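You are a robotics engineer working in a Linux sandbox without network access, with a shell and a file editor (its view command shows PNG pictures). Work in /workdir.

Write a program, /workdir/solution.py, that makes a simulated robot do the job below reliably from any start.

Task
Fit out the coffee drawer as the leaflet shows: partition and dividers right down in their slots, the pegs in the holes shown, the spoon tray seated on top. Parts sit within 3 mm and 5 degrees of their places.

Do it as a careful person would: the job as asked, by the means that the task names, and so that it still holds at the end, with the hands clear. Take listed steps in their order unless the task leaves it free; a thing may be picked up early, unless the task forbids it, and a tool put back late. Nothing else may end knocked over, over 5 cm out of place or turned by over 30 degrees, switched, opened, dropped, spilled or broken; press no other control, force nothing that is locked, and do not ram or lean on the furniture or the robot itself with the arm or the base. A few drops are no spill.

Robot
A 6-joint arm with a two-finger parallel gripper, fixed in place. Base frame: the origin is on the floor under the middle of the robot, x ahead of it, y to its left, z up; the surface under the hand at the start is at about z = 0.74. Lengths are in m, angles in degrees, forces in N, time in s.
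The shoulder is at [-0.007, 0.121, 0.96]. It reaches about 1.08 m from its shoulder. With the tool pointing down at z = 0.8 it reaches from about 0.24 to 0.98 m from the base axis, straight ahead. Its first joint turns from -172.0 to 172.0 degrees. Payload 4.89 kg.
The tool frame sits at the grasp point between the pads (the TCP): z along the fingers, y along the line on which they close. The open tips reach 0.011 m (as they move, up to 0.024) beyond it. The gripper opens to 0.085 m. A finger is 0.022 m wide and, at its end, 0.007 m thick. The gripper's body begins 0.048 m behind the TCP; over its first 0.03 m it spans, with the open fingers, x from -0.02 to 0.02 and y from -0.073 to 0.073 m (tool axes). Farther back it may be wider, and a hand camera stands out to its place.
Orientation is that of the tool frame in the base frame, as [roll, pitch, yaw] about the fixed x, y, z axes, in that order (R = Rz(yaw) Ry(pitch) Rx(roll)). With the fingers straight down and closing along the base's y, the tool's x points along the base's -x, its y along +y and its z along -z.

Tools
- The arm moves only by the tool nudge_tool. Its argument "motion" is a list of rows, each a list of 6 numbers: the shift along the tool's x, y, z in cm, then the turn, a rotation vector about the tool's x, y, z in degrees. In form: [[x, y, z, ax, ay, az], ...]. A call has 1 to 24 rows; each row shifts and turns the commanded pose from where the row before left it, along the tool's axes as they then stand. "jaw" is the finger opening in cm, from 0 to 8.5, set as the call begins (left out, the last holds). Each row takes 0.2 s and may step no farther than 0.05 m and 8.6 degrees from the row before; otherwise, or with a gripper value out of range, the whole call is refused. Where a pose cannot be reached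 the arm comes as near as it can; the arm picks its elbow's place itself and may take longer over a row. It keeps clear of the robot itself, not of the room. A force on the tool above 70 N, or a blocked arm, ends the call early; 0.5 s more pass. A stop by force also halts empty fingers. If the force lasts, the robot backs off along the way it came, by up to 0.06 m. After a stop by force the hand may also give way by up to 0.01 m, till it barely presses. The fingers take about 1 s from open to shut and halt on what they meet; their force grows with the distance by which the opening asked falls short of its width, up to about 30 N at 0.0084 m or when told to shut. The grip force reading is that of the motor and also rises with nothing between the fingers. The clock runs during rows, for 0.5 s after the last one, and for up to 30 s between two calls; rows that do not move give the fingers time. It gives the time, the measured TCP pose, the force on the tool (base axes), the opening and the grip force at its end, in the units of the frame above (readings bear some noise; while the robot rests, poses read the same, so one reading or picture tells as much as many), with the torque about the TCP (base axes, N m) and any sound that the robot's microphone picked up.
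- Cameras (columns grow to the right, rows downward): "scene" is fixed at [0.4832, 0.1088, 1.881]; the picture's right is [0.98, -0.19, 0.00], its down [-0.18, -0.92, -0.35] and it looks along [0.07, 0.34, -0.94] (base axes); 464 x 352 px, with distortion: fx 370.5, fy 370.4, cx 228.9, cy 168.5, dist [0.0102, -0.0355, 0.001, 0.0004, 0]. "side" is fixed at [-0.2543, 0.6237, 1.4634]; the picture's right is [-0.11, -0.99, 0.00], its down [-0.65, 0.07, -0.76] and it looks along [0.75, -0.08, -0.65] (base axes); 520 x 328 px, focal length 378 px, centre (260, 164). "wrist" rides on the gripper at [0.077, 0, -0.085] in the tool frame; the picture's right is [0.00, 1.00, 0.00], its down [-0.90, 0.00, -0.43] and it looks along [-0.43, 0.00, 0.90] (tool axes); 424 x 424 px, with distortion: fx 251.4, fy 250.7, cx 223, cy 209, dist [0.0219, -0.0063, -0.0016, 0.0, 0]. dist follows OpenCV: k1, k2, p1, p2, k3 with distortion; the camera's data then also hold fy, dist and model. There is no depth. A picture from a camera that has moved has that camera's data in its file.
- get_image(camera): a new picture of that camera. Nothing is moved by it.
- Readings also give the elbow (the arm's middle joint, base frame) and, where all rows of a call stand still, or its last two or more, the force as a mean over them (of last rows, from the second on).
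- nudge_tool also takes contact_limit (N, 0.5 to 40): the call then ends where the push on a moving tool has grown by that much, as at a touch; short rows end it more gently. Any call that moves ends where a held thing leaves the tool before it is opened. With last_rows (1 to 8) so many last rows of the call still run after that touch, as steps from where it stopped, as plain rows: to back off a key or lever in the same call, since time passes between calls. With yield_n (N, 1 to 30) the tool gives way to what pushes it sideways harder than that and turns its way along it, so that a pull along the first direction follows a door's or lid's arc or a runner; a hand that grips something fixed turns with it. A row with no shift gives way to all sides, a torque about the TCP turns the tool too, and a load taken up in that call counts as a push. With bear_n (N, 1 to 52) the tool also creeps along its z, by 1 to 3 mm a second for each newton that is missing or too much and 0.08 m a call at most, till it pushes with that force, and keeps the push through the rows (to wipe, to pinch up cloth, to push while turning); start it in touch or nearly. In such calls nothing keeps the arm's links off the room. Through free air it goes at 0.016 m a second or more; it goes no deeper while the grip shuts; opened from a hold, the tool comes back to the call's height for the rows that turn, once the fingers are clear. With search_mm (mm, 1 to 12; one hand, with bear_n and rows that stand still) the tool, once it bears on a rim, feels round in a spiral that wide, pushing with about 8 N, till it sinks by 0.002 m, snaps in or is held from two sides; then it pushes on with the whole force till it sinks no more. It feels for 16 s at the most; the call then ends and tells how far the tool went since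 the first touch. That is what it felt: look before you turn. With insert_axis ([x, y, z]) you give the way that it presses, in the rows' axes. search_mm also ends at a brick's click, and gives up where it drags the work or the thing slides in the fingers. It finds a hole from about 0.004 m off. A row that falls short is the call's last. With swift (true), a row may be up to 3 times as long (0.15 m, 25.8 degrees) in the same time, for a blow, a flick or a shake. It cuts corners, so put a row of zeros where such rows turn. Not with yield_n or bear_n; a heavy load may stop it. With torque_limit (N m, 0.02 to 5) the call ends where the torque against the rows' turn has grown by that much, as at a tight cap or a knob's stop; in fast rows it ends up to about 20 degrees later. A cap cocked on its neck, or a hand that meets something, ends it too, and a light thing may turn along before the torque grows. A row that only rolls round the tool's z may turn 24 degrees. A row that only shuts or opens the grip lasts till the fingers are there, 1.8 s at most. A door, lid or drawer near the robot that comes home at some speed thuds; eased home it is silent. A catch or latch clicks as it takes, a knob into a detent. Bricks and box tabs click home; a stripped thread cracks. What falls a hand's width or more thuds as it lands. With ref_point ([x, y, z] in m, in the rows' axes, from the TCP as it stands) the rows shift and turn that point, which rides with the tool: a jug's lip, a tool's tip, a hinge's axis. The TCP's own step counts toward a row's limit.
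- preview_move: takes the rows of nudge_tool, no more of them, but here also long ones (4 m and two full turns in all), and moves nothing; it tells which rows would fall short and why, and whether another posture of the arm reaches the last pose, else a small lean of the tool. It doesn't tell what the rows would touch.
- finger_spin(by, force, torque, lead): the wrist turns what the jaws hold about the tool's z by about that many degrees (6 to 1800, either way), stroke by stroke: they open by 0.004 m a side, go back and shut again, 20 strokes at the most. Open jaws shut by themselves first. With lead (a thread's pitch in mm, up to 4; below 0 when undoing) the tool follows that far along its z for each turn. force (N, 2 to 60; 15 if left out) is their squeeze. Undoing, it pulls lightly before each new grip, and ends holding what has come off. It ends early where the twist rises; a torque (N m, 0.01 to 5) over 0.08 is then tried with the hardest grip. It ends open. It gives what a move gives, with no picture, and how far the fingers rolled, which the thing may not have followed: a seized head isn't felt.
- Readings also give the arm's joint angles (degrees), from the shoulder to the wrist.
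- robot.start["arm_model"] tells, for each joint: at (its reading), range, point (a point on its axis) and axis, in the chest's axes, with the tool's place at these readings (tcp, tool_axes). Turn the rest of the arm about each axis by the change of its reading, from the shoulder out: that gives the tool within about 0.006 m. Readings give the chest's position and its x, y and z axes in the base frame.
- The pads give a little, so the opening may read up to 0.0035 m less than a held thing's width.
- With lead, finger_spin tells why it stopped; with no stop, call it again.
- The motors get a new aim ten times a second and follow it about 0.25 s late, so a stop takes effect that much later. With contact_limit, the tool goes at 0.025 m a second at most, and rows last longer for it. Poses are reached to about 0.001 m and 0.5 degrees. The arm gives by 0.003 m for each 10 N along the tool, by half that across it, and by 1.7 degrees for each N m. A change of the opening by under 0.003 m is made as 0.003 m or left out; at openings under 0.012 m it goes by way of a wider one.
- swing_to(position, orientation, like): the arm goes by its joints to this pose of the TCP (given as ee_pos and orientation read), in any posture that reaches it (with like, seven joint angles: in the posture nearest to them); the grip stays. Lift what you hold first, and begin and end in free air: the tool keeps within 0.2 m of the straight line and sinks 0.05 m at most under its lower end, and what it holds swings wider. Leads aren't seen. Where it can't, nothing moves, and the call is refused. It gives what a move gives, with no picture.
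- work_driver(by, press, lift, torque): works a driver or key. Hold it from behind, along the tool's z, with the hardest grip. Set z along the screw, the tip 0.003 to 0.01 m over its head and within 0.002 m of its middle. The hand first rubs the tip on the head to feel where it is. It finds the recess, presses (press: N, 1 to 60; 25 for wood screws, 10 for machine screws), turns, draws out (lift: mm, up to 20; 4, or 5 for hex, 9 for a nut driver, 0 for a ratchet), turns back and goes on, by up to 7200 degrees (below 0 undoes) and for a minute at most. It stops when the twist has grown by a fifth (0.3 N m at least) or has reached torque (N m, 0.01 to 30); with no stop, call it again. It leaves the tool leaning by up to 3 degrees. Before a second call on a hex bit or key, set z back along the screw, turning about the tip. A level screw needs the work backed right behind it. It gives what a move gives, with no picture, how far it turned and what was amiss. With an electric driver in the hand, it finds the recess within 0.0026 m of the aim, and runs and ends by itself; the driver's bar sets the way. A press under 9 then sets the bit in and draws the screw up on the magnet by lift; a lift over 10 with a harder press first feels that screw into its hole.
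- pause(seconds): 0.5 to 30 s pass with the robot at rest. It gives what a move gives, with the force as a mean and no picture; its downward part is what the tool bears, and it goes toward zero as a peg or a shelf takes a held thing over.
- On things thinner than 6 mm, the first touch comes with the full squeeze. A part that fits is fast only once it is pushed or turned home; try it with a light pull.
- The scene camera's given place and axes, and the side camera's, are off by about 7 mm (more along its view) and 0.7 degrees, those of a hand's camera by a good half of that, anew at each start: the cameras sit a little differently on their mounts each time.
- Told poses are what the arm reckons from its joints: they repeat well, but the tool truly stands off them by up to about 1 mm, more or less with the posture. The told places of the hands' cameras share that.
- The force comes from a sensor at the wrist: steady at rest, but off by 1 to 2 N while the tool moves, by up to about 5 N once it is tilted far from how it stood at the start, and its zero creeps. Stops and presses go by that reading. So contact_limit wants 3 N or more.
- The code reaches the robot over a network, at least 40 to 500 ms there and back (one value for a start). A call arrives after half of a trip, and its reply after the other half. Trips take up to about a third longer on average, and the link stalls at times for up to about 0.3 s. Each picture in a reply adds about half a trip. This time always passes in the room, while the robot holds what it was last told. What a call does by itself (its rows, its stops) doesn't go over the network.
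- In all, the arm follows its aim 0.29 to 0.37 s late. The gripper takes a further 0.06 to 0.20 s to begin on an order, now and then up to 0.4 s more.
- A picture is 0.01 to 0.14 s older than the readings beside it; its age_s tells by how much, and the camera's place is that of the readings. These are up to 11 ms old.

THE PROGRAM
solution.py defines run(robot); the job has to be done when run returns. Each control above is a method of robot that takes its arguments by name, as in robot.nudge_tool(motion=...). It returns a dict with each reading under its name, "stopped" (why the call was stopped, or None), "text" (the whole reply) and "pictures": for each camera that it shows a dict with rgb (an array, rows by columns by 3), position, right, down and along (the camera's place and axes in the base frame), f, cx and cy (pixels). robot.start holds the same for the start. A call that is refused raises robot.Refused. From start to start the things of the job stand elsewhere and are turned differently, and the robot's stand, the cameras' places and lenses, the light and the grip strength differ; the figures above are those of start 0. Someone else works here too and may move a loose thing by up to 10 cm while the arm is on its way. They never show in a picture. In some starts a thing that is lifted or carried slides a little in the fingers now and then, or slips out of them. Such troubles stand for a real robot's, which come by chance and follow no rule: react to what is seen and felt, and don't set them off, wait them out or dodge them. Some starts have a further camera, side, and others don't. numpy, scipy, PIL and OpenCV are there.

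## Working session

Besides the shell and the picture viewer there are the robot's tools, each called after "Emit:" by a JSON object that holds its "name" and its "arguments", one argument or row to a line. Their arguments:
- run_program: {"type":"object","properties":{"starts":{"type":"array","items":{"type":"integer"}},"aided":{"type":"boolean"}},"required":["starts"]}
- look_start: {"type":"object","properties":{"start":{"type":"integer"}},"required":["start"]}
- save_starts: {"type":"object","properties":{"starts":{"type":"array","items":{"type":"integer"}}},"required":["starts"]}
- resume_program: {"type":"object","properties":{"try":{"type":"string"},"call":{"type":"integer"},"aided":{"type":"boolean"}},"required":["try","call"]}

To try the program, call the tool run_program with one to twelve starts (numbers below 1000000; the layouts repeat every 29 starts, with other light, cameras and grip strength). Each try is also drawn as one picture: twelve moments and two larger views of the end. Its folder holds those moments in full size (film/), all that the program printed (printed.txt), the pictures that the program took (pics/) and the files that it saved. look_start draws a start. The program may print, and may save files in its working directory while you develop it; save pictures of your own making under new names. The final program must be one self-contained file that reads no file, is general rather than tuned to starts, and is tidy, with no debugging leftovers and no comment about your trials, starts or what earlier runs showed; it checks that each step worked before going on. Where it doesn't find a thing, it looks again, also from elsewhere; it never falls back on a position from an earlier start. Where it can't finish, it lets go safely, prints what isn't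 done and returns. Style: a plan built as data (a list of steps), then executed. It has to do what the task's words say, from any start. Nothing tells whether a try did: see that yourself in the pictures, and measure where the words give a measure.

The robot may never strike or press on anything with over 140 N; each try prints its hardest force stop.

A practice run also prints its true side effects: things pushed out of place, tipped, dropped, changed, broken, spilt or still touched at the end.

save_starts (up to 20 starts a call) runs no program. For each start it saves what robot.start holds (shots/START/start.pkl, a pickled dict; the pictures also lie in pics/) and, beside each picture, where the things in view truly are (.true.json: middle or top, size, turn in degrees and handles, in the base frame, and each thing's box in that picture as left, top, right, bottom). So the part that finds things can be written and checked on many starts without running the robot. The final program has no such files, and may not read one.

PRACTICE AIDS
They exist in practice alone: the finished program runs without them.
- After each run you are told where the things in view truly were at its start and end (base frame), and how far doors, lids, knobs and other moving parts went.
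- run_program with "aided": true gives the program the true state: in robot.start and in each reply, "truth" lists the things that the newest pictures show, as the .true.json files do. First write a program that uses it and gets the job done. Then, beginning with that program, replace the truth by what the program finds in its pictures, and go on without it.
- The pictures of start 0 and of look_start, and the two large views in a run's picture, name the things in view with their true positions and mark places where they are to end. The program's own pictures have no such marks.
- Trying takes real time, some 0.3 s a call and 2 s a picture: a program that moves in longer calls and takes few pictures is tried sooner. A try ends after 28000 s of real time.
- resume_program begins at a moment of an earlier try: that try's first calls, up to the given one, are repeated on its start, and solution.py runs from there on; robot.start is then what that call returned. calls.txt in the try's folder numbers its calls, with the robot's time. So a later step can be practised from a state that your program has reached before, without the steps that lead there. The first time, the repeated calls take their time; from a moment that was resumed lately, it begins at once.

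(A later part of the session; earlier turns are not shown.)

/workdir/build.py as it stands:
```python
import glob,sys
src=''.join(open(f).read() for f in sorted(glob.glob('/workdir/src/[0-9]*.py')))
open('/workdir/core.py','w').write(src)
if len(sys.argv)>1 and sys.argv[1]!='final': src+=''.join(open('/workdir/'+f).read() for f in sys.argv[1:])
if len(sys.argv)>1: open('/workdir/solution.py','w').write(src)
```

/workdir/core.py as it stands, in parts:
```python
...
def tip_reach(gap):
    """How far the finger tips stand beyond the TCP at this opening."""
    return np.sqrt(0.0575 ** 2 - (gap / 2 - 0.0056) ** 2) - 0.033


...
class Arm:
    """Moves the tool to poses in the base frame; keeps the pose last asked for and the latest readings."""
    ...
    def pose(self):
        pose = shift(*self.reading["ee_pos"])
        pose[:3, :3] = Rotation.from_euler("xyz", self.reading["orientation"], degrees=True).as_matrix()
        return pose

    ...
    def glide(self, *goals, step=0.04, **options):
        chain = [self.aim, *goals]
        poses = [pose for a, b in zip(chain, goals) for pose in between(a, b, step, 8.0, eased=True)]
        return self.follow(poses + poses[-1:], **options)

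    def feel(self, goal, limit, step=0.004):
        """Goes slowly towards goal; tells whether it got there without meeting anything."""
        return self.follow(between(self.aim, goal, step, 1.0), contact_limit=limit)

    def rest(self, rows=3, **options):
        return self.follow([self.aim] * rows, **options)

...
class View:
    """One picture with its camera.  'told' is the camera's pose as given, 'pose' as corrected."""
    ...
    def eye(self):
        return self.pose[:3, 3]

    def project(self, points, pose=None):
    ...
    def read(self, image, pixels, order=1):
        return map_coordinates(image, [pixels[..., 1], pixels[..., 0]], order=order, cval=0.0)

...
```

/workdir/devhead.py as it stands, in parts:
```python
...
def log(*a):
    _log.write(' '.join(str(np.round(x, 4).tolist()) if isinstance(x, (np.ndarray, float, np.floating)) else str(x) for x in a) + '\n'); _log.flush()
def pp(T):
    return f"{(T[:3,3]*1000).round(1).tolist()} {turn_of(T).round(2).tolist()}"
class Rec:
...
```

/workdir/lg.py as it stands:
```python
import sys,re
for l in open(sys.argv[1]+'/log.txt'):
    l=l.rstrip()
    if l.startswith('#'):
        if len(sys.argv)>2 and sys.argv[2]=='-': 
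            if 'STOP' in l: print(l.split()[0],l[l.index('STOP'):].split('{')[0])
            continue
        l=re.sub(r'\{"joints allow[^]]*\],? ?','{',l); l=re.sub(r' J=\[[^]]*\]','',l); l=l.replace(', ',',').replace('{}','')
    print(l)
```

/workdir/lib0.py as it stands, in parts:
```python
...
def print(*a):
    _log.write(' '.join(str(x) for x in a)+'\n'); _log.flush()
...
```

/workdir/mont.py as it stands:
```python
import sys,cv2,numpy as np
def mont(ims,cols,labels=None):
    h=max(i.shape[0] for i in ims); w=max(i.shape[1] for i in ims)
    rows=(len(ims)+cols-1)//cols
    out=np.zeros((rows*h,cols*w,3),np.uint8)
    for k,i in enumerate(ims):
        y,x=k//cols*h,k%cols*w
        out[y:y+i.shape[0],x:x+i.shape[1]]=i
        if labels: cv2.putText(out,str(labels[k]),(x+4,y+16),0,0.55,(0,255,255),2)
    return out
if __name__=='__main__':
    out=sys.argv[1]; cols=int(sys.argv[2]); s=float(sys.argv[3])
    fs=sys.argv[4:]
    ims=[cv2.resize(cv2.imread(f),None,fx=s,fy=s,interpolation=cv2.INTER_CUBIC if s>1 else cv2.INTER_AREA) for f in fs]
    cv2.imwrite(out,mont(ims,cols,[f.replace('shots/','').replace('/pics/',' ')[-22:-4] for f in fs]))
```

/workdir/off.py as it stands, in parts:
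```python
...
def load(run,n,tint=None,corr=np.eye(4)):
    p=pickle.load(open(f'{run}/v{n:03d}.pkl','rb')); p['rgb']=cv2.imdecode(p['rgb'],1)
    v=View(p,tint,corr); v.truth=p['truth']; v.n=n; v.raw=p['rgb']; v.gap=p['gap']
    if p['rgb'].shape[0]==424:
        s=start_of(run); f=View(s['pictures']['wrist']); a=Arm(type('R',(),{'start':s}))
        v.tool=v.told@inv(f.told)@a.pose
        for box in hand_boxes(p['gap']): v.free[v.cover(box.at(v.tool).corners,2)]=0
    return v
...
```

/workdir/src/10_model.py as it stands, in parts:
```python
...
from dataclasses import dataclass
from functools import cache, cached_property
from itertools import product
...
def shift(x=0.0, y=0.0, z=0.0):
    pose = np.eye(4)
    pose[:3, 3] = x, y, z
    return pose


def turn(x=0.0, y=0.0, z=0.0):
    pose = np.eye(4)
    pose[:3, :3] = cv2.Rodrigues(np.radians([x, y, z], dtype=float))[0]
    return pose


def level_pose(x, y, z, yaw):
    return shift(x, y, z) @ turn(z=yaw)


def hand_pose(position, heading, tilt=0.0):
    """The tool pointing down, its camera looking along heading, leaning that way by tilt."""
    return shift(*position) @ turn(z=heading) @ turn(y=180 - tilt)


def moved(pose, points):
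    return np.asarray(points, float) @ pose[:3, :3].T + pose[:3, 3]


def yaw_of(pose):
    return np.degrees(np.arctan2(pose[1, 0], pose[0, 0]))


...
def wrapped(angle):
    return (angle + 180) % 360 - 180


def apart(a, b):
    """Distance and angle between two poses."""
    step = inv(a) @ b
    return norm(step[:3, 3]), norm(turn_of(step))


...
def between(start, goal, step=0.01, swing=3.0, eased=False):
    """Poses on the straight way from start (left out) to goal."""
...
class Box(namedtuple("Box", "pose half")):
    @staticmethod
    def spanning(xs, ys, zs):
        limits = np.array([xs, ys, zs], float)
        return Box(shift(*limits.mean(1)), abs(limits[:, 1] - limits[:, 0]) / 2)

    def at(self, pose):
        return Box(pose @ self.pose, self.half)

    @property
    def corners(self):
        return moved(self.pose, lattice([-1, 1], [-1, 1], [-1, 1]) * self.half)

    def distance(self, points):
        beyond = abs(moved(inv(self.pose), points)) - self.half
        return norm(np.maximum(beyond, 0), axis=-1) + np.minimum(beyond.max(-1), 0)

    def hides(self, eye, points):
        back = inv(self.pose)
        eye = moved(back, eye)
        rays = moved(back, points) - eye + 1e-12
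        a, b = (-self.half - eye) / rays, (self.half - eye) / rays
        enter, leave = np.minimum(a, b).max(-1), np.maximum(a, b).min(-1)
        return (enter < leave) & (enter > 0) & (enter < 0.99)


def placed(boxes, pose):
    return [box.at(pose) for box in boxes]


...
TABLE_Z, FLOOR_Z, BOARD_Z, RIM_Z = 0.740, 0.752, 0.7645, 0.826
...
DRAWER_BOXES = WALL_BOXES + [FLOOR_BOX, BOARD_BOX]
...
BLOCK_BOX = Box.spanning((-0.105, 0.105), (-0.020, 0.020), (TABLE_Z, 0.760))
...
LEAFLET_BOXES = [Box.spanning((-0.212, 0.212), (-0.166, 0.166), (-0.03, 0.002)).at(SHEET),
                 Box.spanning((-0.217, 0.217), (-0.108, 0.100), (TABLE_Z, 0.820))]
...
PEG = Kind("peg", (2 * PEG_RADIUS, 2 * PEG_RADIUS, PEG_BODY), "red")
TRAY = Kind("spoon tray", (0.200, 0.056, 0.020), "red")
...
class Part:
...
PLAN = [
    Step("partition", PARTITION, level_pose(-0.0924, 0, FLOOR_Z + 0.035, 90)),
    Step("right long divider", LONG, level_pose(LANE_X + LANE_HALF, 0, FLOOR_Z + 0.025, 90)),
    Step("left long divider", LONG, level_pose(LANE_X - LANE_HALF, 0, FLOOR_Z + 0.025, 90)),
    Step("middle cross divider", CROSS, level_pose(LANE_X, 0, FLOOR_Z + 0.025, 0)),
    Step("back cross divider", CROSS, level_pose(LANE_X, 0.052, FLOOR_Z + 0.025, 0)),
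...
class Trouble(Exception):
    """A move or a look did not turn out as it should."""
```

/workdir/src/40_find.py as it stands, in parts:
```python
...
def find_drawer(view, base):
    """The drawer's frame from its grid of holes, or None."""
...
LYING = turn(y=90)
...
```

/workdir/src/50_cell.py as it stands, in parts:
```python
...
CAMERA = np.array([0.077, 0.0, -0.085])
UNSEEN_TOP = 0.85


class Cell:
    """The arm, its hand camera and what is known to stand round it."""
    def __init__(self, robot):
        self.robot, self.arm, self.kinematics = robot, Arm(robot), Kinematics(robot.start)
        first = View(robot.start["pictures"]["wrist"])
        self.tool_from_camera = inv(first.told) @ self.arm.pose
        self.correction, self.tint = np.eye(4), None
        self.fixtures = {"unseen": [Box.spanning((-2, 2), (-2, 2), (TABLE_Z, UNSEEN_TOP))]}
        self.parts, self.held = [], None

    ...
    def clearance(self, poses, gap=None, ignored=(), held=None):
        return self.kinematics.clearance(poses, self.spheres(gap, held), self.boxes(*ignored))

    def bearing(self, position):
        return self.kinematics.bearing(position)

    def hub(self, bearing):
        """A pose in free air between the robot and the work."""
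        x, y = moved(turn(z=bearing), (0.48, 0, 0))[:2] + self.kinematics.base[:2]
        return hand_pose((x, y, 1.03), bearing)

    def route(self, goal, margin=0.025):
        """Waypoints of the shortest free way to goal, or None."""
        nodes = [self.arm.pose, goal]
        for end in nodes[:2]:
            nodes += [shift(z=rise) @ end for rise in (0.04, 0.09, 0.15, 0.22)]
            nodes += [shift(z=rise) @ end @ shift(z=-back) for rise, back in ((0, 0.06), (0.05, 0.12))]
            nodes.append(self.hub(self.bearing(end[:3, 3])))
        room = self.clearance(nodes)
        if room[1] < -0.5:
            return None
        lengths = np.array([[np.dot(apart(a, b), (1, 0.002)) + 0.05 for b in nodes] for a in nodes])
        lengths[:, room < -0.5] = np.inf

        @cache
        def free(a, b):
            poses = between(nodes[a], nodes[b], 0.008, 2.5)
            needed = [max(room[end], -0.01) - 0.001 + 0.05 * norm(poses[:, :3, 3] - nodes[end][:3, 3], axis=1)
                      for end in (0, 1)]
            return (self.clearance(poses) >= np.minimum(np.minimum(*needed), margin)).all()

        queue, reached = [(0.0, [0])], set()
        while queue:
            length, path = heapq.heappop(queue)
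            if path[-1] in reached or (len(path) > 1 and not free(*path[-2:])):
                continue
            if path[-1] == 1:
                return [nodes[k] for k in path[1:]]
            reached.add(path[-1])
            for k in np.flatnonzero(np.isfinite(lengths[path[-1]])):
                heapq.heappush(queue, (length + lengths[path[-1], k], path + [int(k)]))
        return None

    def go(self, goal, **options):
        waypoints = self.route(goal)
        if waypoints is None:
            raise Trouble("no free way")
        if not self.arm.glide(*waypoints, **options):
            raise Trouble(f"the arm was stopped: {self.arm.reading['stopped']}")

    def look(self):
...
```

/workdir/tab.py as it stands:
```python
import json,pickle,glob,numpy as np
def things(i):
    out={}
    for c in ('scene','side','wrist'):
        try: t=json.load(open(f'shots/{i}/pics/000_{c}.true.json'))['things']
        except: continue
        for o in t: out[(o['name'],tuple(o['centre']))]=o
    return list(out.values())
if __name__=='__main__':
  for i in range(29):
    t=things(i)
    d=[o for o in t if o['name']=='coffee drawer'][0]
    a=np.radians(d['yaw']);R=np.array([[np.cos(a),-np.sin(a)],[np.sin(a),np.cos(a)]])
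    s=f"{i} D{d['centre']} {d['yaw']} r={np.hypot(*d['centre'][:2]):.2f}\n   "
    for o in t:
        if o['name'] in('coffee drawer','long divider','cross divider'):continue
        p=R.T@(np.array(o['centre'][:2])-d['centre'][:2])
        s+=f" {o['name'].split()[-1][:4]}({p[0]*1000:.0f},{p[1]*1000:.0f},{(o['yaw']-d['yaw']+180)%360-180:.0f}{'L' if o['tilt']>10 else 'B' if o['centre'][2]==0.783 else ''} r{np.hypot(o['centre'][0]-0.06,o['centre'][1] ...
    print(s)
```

View /workdir/v/a.png

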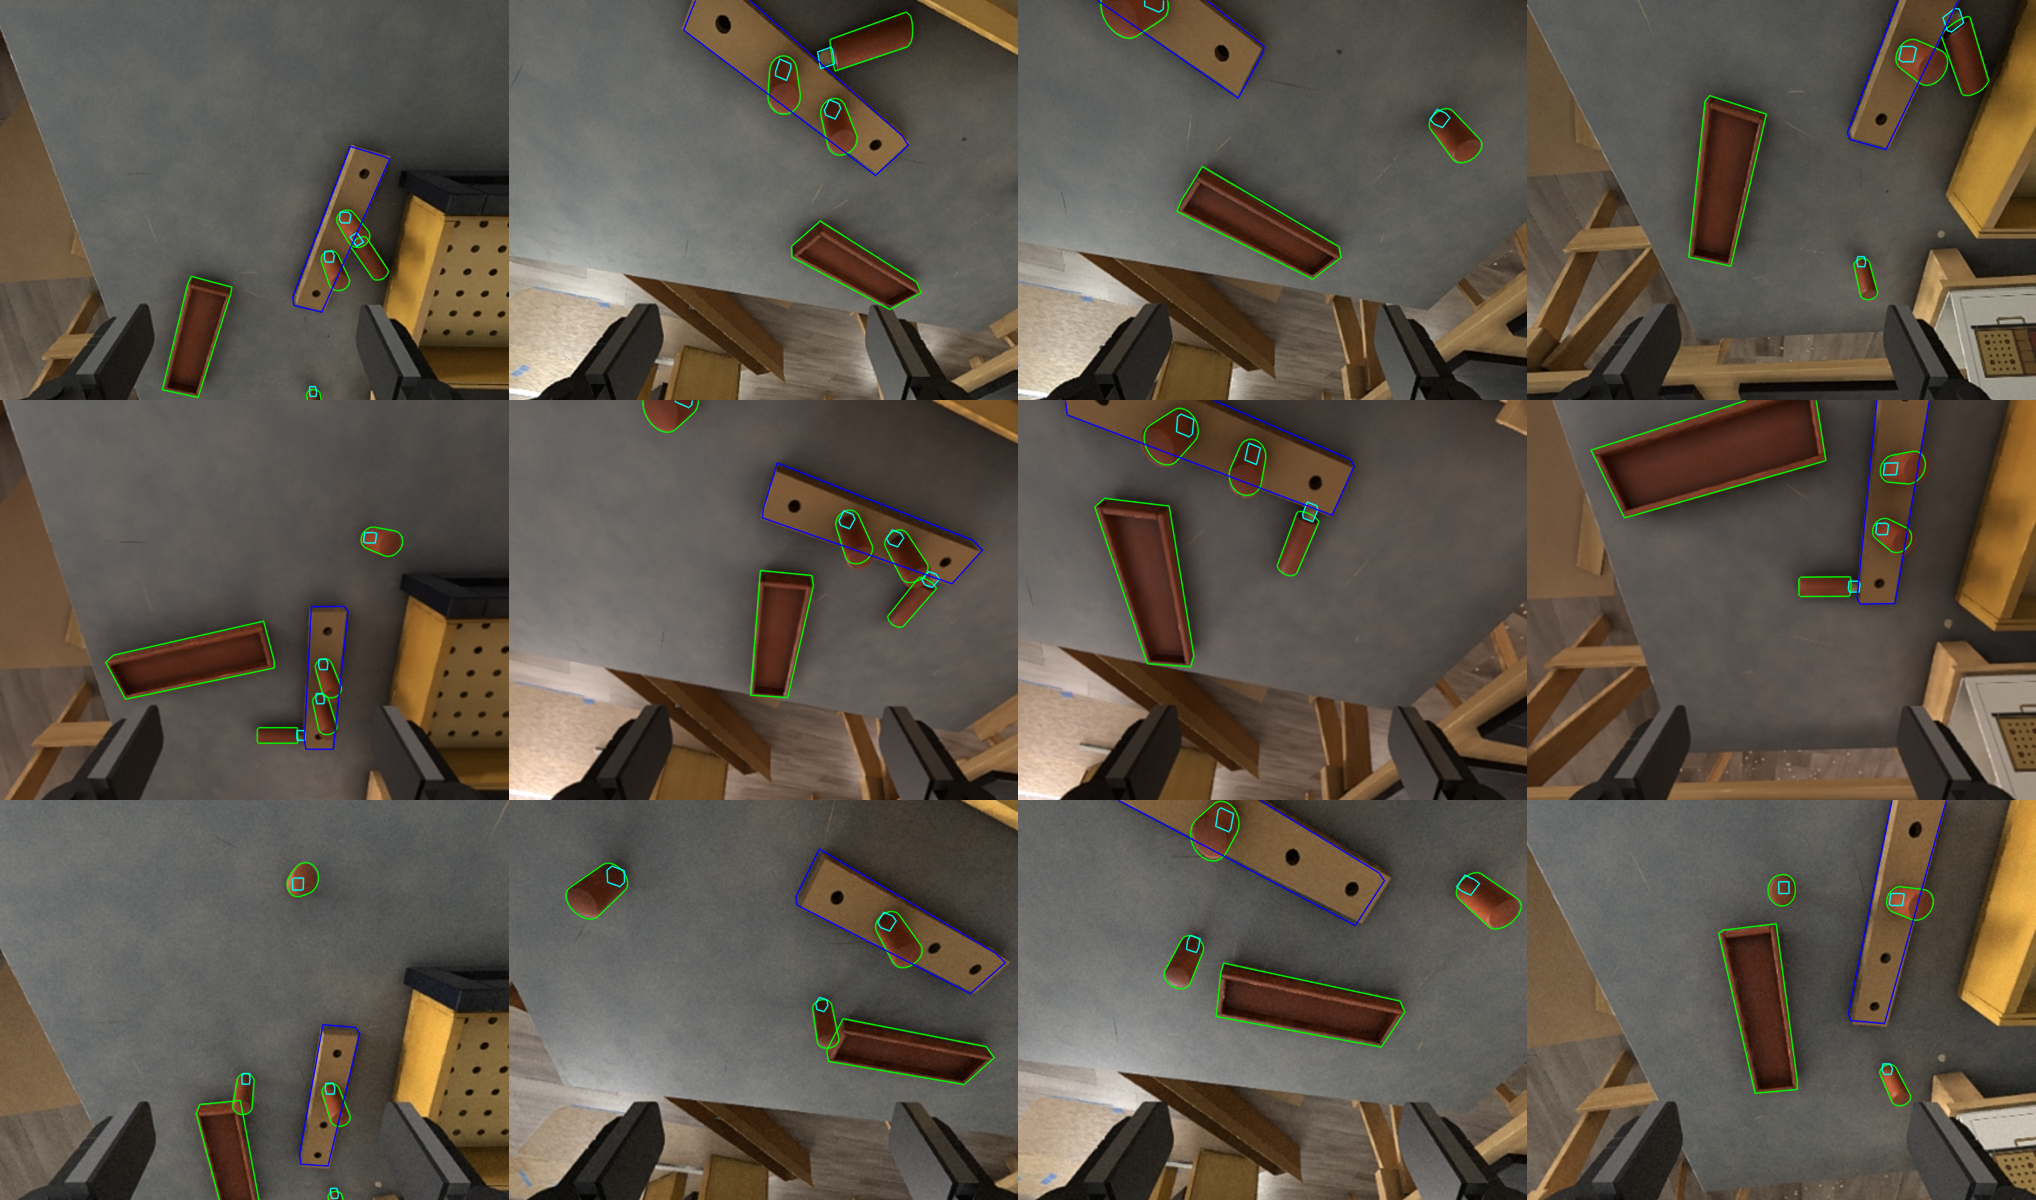

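```bash
cd /workdir && sed -n 80,86p runs/009_start22/calls.txt | cut -c1-150; cat > x_ins.py <<'E'

def run(robot):
    robot = Rec(robot)
    try:
        arm = Arm(robot)
        P = arm.pose; log(pp(P))
        top = P[2, 3] - (0.072 + 0.005 + 0.002)   # tool z when seated
        def st(tag, ok):
            r = arm.reading; R = arm.pose[:3, :3].T
            log('S', tag, ok, 'h', round((arm.pose[2, 3] - top) * 1000, 1), 'off', (inv(P) @ arm.pose)[:2, 3].round(4) * 1000, 'F', (R @ arm.force).round(1), 'M', (R @ r['moment']).round(2))
        arm.rest(3); st('free', 1)
        for dx, dy, yaw, lim, depth in ((0, 0.005, 0, 4, 0.03), (0, 0.0025, 0, 15, 0.025), (0, -0.0015, 0, 15, 0.025), (0, 0, 1.0, 15, 0.025), (0.0015, 0, 0, 15, 0.025), (0.004, 0, 0, 15, 0.022)):
            Q = P @ shift(dx, dy, 0) @ turn(z=yaw)
            arm.glide(Q)
            for d in np.arange(0.010, depth + 1e-4, 0.003):
                ok = arm.feel(Q @ shift(z=d), lim); 
                if ok: arm.rest(2)
                st((dx, dy, yaw), ok)
                if not ok: break
            if dx > 0.003: robot.get_image(camera='wrist')
            arm.glide(Q)
        robot.get_image(camera='wrist')
    except Exception:
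        log(_tb.format_exc()); print(_tb.format_exc())
E
python3 build.py devhead.py x_ins.py
```

```text
80 117.0 s get_image
81 118.7 s nudge_tool
82 118.8 s get_image
83 122.5 s nudge_tool
84 122.5 s get_image
85 124.0 s nudge_tool
86 125.3 s nudge_tool
```

Emit:
{"name": "resume_program", "arguments": {
  "try": "009_start22",
  "call": 84,
  "aided": true
}}

```text
start 22: the program ran to its end; ended at 208 s after 80 calls; force stops 0; side effects: cd long1 is still touched; picture: runs/011_start22/film.png
truly, at the start (base frame, m): coffee drawer middle [0.628, -0.174, 0.793], turned -89.0 degrees; drawer partition middle [0.668, 0.141, 0.781], turned -10.0 degrees; long divider middle [0.674, 0.176, 0.771], turned -10.0 degrees; long divider middle [0.68, 0.212, 0.771], turned -10.0 degrees; cross divider middle [0.686, 0.247, 0.771], turned -10.0 degrees; cross divider middle [0.692, 0.282, 0.771], turned -10.0 degrees; cross divider middle [0.699, 0.318, 0.771], turned -10.0 degrees; saucer peg middle [0.543, -0.501, 0.774], turned 103.0 degrees; saucer peg middle [0.638, -0.509, 0.774], turned -12.0 degrees; saucer peg middle [0.701, -0.486, 0.774], turned 102.0 degrees; saucer peg middle [0.781, -0.492, 0.751], turned -2.0 degrees; spoon tray middle [0.746, -0.627, 0.754], turned -8.0 degrees; slotted divider holder middle [0.683, 0.229, 0.75], turned -100.0 degrees
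truly, at the end (base frame, m): coffee drawer middle [0.628, -0.174, 0.793], turned -89.0 degrees; drawer partition middle [0.664, 0.14, 0.781], turned -10.0 degrees; long divider middle [0.655, -0.108, 0.777], turned 1.0 degrees; long divider middle [0.649, -0.051, 0.868], turned 1.0 degrees; cross divider middle [0.686, 0.246, 0.771], turned -10.0 degrees; cross divider middle [0.692, 0.282, 0.771], turned -10.0 degrees; cross divider middle [0.699, 0.317, 0.771], turned -10.0 degrees; saucer peg middle [0.543, -0.501, 0.774], turned 103.0 degrees; saucer peg middle [0.638, -0.509, 0.774], turned -12.0 degrees; saucer peg middle [0.701, -0.486, 0.774], turned 102.0 degrees; saucer peg middle [0.781, -0.492, 0.751], turned -2.0 degrees; spoon tray middle [0.746, -0.627, 0.754], turned -8.0 degrees; leaflet middle [0.938, -0.125, 0.949], turned -82.0 degrees; slotted divider holder middle [0.683, 0.229, 0.75], turned -100.0 degrees; drilled peg block middle [0.719, -0.43, 0.75], turned -86.0 degrees
```

```bash
cd /workdir && python3 lg.py runs/011_start22 - | cut -c1-150 | sed 's/000000000[0-9]*//g'; python3 mont.py v/a.png 2 1.2 $(ls runs/011_start22/pics/*wrist.png | tail -2)
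```

```text
[633.3, -51.3, 889.4] [0.78, -179.9, 0.0]
S free 1 h 79.0 off [-0.0, 0.2] F [0.6, 0.3, 0.5] M [0.02, -0.05, -0.0]
S (0, 0.005, 0) True h 69.5 off [-0.3, 4.5] F [0.2, -0.0, -0.0] M [-0.01, -0.04, -0.02]
S (0, 0.005, 0) True h 66.4 off [-0.3, 4.3] F [0.1, 0.1, 0.1] M [-0.01, -0.02, -0.01]
S (0, 0.005, 0) True h 63.5 off [-0.2, 4.5] F [0.3, -0.1, 0.2] M [0.0, -0.03, -0.02]
#9 STOP stopped in row 1: the force on the tool changed by as much as was asked; the commanded pose now lies on the row's line, as far along as the to
S (0, 0.005, 0) False h 62.0 off [-0.4, 4.0] F [0.1, -0.6, -0.9] M [-0.05, 0.01, 0.07]
S (0, 0.0025, 0) True h 69.8 off [-0.1, 2.9] F [0.6, 0.2, 0.3] M [0.04, -0.05, -0.02]
S (0, 0.0025, 0) True h 66.5 off [-0.1, 2.7] F [0.4, 0.2, 0.3] M [0.05, -0.04, -0.01]
S (0, 0.0025, 0) True h 63.5 off [-0.3, 2.7] F [0.5, 0.3, 0.5] M [0.04, -0.04, -0.01]
S (0, 0.0025, 0) True h 60.8 off [-0.1, 2.5] F [0.4, -1.7, -1.8] M [0.12, -0.02, -0.04]
S (0, 0.0025, 0) True h 58.5 off [-0.5, 1.8] F [0.5, -2.8, -2.3] M [0.08, 0.12, -0.09]
S (0, 0.0025, 0) True h 55.0 off [0.0, 1.4] F [-0.7, -3.8, -2.1] M [0.18, 0.07, -0.15]
S (0, -0.0015, 0) True h 69.9 off [-0.0, -1.2] F [0.4, -0.1, 0.2] M [-0.03, -0.08, -0.02]
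S (0, -0.0015, 0) True h 67.0 off [-0.2, -1.3] F [0.5, 0.1, -0.0] M [-0.05, -0.06, -0.01]
S (0, -0.0015, 0) True h 64.4 off [-0.2, -1.3] F [0.9, -0.0, -2.0] M [0.0, -0.27, -0.02]
S (0, -0.0015, 0) True h 61.0 off [-0.1, -1.2] F [1.3, 0.8, -3.0] M [-0.02, -0.28, 0.03]
S (0, -0.0015, 0) True h 58.2 off [0.2, -1.0] F [0.2, 3.3, -3.5] M [-0.11, -0.29, 0.09]
S (0, -0.0015, 0) True h 54.9 off [-0.0, -1.2] F [1.8, 2.5, -3.7] M [-0.08, -0.28, 0.13]
S (0, 0, 1.0) True h 69.7 off [-0.1, -0.0] F [0.6, 0.0, 0.1] M [-0.05, -0.04, -0.01]
S (0, 0, 1.0) True h 66.6 off [-0.0, 0.1] F [0.6, 0.1, 0.2] M [0.04, -0.06, -0.0]
S (0, 0, 1.0) True h 64.0 off [0.2, -0.3] F [0.2, -0.5, -0.4] M [0.02, -0.03, -0.06]
S (0, 0, 1.0) True h 60.8 off [0.4, -0.4] F [0.8, -0.8, -0.1] M [0.01, 0.01, -0.07]
S (0, 0, 1.0) True h 57.4 off [0.3, -0.6] F [0.4, -0.2, -0.3] M [0.06, -0.06, -0.04]
S (0, 0, 1.0) True h 55.0 off [0.2, -0.7] F [0.8, 0.1, -1.6] M [0.02, -0.23, -0.07]
S (0.0015, 0, 0) True h 70.1 off [1.4, -0.2] F [0.4, 0.3, -0.3] M [0.03, -0.05, -0.0]
S (0.0015, 0, 0) True h 66.9 off [1.4, 0.0] F [0.5, 0.2, 0.1] M [0.01, -0.09, -0.01]
S (0.0015, 0, 0) True h 63.6 off [1.5, 0.0] F [0.6, 0.4, -0.5] M [-0.02, -0.0, 0.03]
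S (0.0015, 0, 0) True h 60.6 off [1.5, -0.1] F [0.4, -0.0, 0.1] M [-0.04, -0.01, -0.0]
S (0.0015, 0, 0) True h 57.5 off [1.6, 0.0] F [0.3, 0.1, -0.2] M [-0.02, -0.03, -0.0]
S (0.0015, 0, 0) True h 54.4 off [1.4, -0.1] F [-0.5, 0.1, -0.5] M [-0.01, -0.04, -0.0]
S (0.004, 0, 0) True h 70.0 off [3.8, -0.9] F [0.4, -0.0, -0.1] M [0.01, -0.06, -0.02]
S (0.004, 0, 0) True h 66.8 off [3.7, -0.8] F [0.5, 0.0, -0.2] M [-0.03, -0.06, -0.0]
S (0.004, 0, 0) True h 64.5 off [3.3, -0.7] F [-2.2, 0.4, -3.0] M [-0.0, 0.11, 0.0]
S (0.004, 0, 0) True h 62.2 off [2.6, -0.7] F [-4.4, 0.6, -3.8] M [-0.03, 0.04, 0.02]
S (0.004, 0, 0) True h 59.9 off [2.3, -0.3] F [-5.4, 0.1, -3.9] M [0.05, 0.04, -0.02]
```

View /workdir/v/a.png

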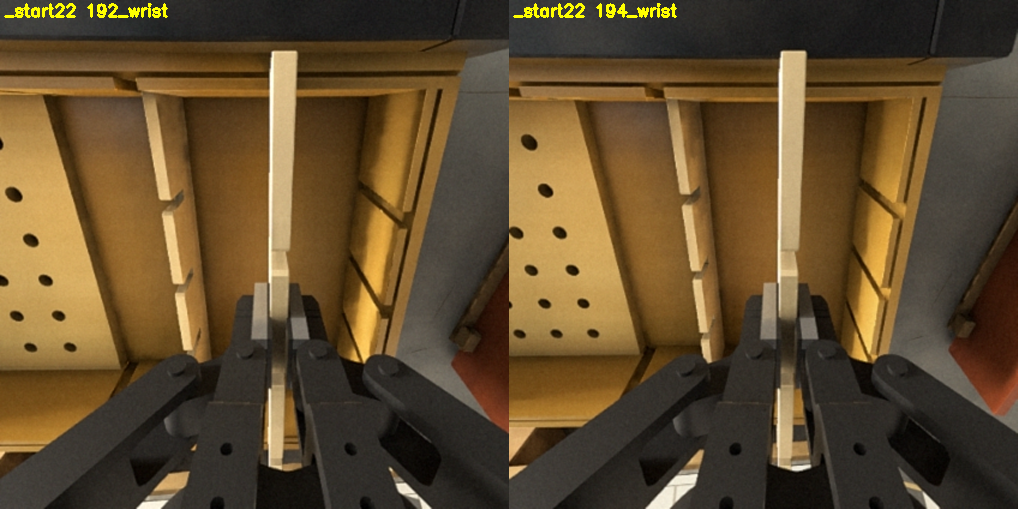

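```bash
cd /workdir
python3 - <<'E'
s=open('/workdir/src/50_cell.py').read()
a=s.index('    def route('); b=s.index('    def go(')
s=s[:a]+'''    def route(self, goal, margin=0.025):
        """Waypoints of the shortest free way to goal, or None.  Long stretches are flown above the work."""
        nodes = [self.arm.aim, goal]
        for end in nodes[:2]:
            inward = shift(*moved(turn(z=self.bearing(end[:3, 3])), (-0.04, 0, 0)))
            nodes += [shift(z=rise) @ end for rise in (0.04, 0.08, 0.13, 0.2)]
            nodes += [inward @ shift(z=rise) @ end for rise in (0.05, 0.11)]
            nodes += [shift(z=0.04) @ end @ shift(z=-0.08), self.hub(self.bearing(end[:3, 3]))]
        room, spheres, boxes = self.clearance(nodes), self.spheres(), self.boxes()
        lengths = np.array([[np.dot(apart(a, b), (1, 0.002)) + 0.05 for b in nodes] for a in nodes])
        lengths[:, room < -0.5] = np.inf

        def free(a, b):
            poses = between(nodes[a], nodes[b], 0.008, 2.5)
            needed = [max(room[end], -0.01) - 0.001 + 0.05 * norm(poses[:, :3, 3] - nodes[end][:3, 3], axis=1)
                      for end in (0, 1)]
            long = norm(nodes[a][:2, 3] - nodes[b][:2, 3]) > 0.09 or apart(nodes[a], nodes[b])[1] > 30
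            gaps = self.kinematics.clearance(poses, spheres, boxes + [WORK_LAYER] * int(long))
            return (gaps >= np.minimum(np.minimum(*needed), margin)).all()

        queue, reached = [(0.0, [0])], set()
        while queue:
            length, path = heapq.heappop(queue)
            if path[-1] in reached or (len(path) > 1 and not free(*path[-2:])):
                continue
            if path[-1] == 1:
                return [nodes[k] for k in path[1:]]
            reached.add(path[-1])
            for k in np.flatnonzero(np.isfinite(lengths[path[-1]])):
                heapq.heappush(queue, (length + lengths[path[-1], k], path + [int(k)]))
        return None

    def glide(self, *goals, **options):
        if not self.arm.glide(*goals, **options):
            raise Trouble(self.arm.reading["stopped"])

'''+s[b:]
s=s.replace('''        if not self.arm.glide(*waypoints, **options):
            raise Trouble(f"the arm was stopped: {self.arm.reading['stopped']}")
''','''        self.glide(*waypoints, **options)
''')
s=s.replace('''UNSEEN_TOP = 0.85
''','''WORK_LAYER = Box.spanning((-2, 2), (-2, 2), (TABLE_Z, 0.812))
''').replace("(TABLE_Z, UNSEEN_TOP)","(TABLE_Z, 0.85)")
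open('/workdir/src/50_cell.py','w').write(s)
s=open('/workdir/src/10_model.py').read()
s=s.replace("from functools import cache, cached_property","from functools import cached_property")
s=s.replace('''    @property
    def box(self):
        return Box(np.eye(4), self.half)
''','''    @property
    def box(self):
        return Box(np.eye(4), self.half)

    @property
    def turns(self):
        """The turns that leave the part as it is."""
        return np.array([turn(z=angle) for angle in range(0, 360, 15 if self is PEG else 180)])
''')
open('/workdir/src/10_model.py','w').write(s)
E
cat > src/55_grasp.py <<'E'


# ------------------------------------------------------------------------------ choosing grips

Grip = namedtuple("Grip", "tool width opening cost")
Transfer = namedtuple("Transfer", "part grip turn place score")


def grip_at(tip, tilt, width, play, cost):
    """A grip in a part's frame, with the middle of the finger tips at this point."""
    return Grip(hand_pose(tip, 0, tilt) @ shift(z=-tip_reach(width)), width, width + play, cost)


def grips_for(kind):
    """The ways to hold a part, each with a cost that grows with how awkward it is."""
    (length, _, top), width = kind.half, kind.size[1]
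    if kind is PEG:
        return [grip_at((np.sign(tilt) * across, 0, top - depth), tilt, width, play,
                        abs(tilt) / 10 + abs(depth - 0.029) * 100 + (play < 0.02) + 0.5 * shallow)
                for tilt, depth, play, shallow in product((0, *range(-90, -10, 10), *range(20, 91, 10), -25, 25),
                                                          (0.029, 0.020), (0.022, 0.011), (False, True))
                for across in [0.009 - 0.011 * np.cos(np.radians(tilt)) if shallow else 0.013 * abs(np.sin(np.radians(tilt)))]
                if tilt or not shallow]
    if kind is TRAY:
        return [grip_at((along, 0, top - 0.016 + 0.011 * abs(np.sin(np.radians(tilt)))), tilt, width, 0.018,
                        abs(tilt) / 10 + abs(along + 0.016) * 50)
                for tilt, along in product((0, 15, -15, 25, -25, 35, -35), (-0.016, -0.045, -0.075, 0.04, 0.075))]
    return [grip_at((0.088 - length, 0, top - depth), 0, width, 0.014, -100 * depth) for depth in (0.026, 0.020)]


def approach(tool):
    """Where the hand waits before it closes in on a part."""
    return shift(z=0.012) @ tool @ shift(z=-0.035)


def plan_transfer(cell, part, places, least=0.002):
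    """The best way to take a part and set it down at one of these poses, or None."""
    turns, best = part.kind.turns, None
    targets = (np.array(places)[:, None] @ turns).reshape(-1, 4, 4)

    def room(tools, grip, *ways):
        gaps = cell.clearance(tools, grip.opening, [part])
        for gap, way in ((grip.width, lambda tool: tool), *ways):
            good = gaps > least
            if good.any():
                gaps[good] = np.minimum(gaps[good], cell.clearance(way(tools[good]), gap, [part]))
        lean = np.degrees(np.arcsin(abs(tools[:, 2, 1])))
        facing = np.array([abs(wrapped(yaw_of(tool) + 180 - cell.bearing(tool[:3, 3]))) for tool in tools])
        return np.where(gaps > least, 400 * np.minimum(gaps, 0.01) - lean / 10 - facing / 300, -np.inf)

    for grip in sorted(grips_for(part.kind), key=lambda grip: grip.cost):
        if best and best.score > 8 - grip.cost:
            break
        picks = room(part.pose @ turns @ grip.tool, grip, (grip.opening, approach),
                     (grip.width, lambda tool: shift(z=0.03) @ tool))
        if not np.isfinite(picks.max()):
            continue
        puts = room(targets @ grip.tool, grip, (grip.opening, approach), (grip.width, lambda tool: shift(z=0.03) @ tool))
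        score = picks.max() + puts.max() - grip.cost
        if np.isfinite(score) and (best is None or score > best.score):
            best = Transfer(part, grip, turns[picks.argmax()], targets[puts.argmax()], score)
    return best
E
python3 build.py; cat > t5.py <<'E'
from off import *
from tab import things
import sys
def world(i):
    s=pickle.load(open(f'shots/{i}/start.pkl','rb')); cell=Cell(type('R',(),{'start':s})); T=things(i)
    d=[o for o in T if o['name']=='coffee drawer'][0]; D=level_pose(*d['centre'][:2],0,d['yaw'])@shift(0.0927,0.027)
    cell.fixtures={'drawer':placed(DRAWER_BOXES,D),'leaflet':placed(LEAFLET_BOXES,D@level_pose(-0.10,0.26,0,4))}
    for o in T:
        c=o['centre']
        if o['name']=='leaflet': cell.fixtures['leaflet']=placed(LEAFLET_BOXES,level_pose(*c[:2],0,o['yaw']))
        if 'block' in o['name']: cell.fixtures['block']=[BLOCK_BOX.at(level_pose(*c[:2],0,o['yaw']+90))]
        if 'tray' in o['name']: cell.parts.append(Part(TRAY,level_pose(*c[:2],0.758,o['yaw']+90)))
        if 'saucer' in o['name']:
            P=level_pose(*c,o['yaw']+90)@LYING if o['tilt']>10 else shift(*c)
            cell.parts.append(Part(PEG,P@shift(z=0.0055)))
    if 'block' not in cell.fixtures:
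        B=[o for o in T if 'saucer' in o['name'] and o['centre'][2]==0.783]
        if B: cell.fixtures['block']=[BLOCK_BOX.at(level_pose(*np.mean([o['centre'][:2] for o in B],0),0,B[0]['yaw']+90))]
    return cell,D
def tilt_of(g): return round(np.degrees(np.arctan2(g.tool[0,2],-g.tool[2,2])))
if __name__=='__main__':
  for i in map(int,sys.argv[1:] or range(29)):
    cell,D=world(i); loose=list(cell.parts); out=f'{i}: '; t=time.time()
    for step in PLAN:
        if step.kind in (PEG,TRAY):
            c=[p for p in loose if p.kind is step.kind]
            pl=[x for x in (plan_transfer(cell,p,[D@step.place]) for p in c) if x]
            if pl:
                x=max(pl,key=lambda x:x.score); p=x.part
                out+=f"{'L' if p.pose[2,2]<.5 else ''}{tilt_of(x.grip)}({x.score:.1f}) "
            else:
                p=c[0]; st=[D@level_pose(0.1,-0.27,0.751,a)@LYING for a in (0,90)] if p.kind is PEG else [D@level_pose(0.1,-0.27,0.758,0)]
                x=plan_transfer(cell,p,st)
                out+=f"[{'L' if p.pose[2,2]<.5 else ''}NONE stage {x and (tilt_of(x.grip),round(x.score,1))}] "
            loose.remove(p); cell.parts.remove(p)
        cell.parts.append(Part(step.kind,D@step.place))
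    print(out,round(time.time()-t,1))
E
python3 t5.py
```

```text
0: 0(7.9) 0(7.8) -40(3.4) L-50(-1.5) 15(3.9)  2.8
1: 0(7.9) 0(7.8) 0(7.8) [LNONE stage (90, np.float64(-6.2))] 0(5.3)  2.4
2: 0(7.9) 0(7.8) 0(7.8) 0(7.6) 0(5.2)  0.5
3: 0(7.9) 0(7.9) 0(7.9) 0(7.7) 0(5.2)  0.4
4: 0(7.9) 0(7.9) 0(7.8) 0(7.6) 0(5.4)  0.4
5: 0(7.9) 0(7.8) 0(7.9) 0(7.7) 0(5.2)  0.5
6: 0(7.9) 0(7.9) 0(6.6) 20(5.1) 0(5.2)  1.3
7: 0(7.9) 0(7.8) 0(7.8) 0(7.7) 0(5.2)  0.4
8: 0(7.9) 0(7.9) 0(7.9) 20(5.7) 0(5.1)  0.6
9: 0(7.9) 0(7.9) 0(7.9) [LNONE stage None] 25(1.8)  2.9
10: 0(7.9) 0(7.8) 0(7.9) 20(5.8) 0(5.2)  0.5
11: 0(7.9) 0(7.8) 0(7.9) 25(5.1) 15(4.1)  0.9
12: 0(7.9) 0(7.9) -40(3.4) [LNONE stage None] 25(3.2)  3.5
13: 0(7.9) 0(7.8) 0(7.9) 20(5.7) 0(5.2)  0.5
14: 0(7.9) 0(7.9) 20(5.8) 20(5.8) 0(5.2)  0.6
15: 0(7.9) 0(7.8) 0(7.9) 20(5.7) 15(4.1)  0.6
16: 0(7.9) 0(7.8) -40(3.4) [LNONE stage (80, np.float64(-4.8))] 0(5.4)  2.8
17: 0(7.9) 0(7.8) 0(7.9) [LNONE stage (70, np.float64(-3.5))] 0(5.3)  3.2
18: 0(7.9) 0(7.8) 20(5.7) 20(5.7) 0(5.4)  0.8
19: 0(7.9) 0(7.8) 0(7.8) [NONE stage None] 0(5.3)  2.0
20: 0(7.9) 0(7.8) 0(7.9) 0(7.8) 0(5.4)  0.5
21: 0(7.9) 0(7.9) 0(7.9) 0(7.9) 0(5.3)  0.5
22: 0(7.9) 0(7.9) 0(7.9) [LNONE stage (50, np.float64(-1.8))] 15(4.0)  4.3
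23: 0(7.9) 20(4.8) [LNONE stage None] [LNONE stage (80, np.float64(-4.8))] 0(5.3)  5.4
24: 0(7.9) 0(7.8) 0(7.8) 20(5.7) 15(4.0)  0.7
25: 0(7.9) 0(7.9) 0(7.9) 0(7.8) 0(5.2)  0.4
26: 0(7.9) 0(7.8) -20(5.5) [LNONE stage None] 25(1.8)  3.3
27: 0(7.9) 0(7.8) 0(7.9) 0(7.8) 0(5.2)  0.4
28: 0(7.9) 0(7.7) L-60(-2.1) [LNONE stage None] 0(5.3)  3.7
```

```bash
cd /workdir && cat > t6.py <<'E'
from t5 import *
ims=[]
for i in (9,12,23,26,28,19,1,17):
    cell,D=world(i); s=cell.robot.start; v=View(s['pictures']['scene']); f=find_drawer(v,cell.kinematics.base); f=D if f is None else f
    S=1500; x,y=np.meshgrid(np.arange(0.05,0.37,1/S),np.arange(0.32,-0.22,-1/S)); px=v.project(moved(f,np.stack([x,y,0*x+0.755],-1))).astype(np.float32)
    im=cv2.remap(s['pictures']['scene']['rgb'][...,::-1].copy(),px[...,0],px[...,1],cv2.INTER_CUBIC)
    for b in cell.boxes():
        c=moved(inv(D),b.corners); h=cv2.convexHull(np.c_[(c[:,0]-0.05)*S,(0.32-c[:,1])*S].astype(np.int32)); cv2.polylines(im,[h],True,(0,255,0),1)
    ims.append(im)
cv2.imwrite('v/a.png',mont(ims,4,(9,12,23,26,28,19,1,17)))
E
python3 t6.py
```

```text
(no output)
```

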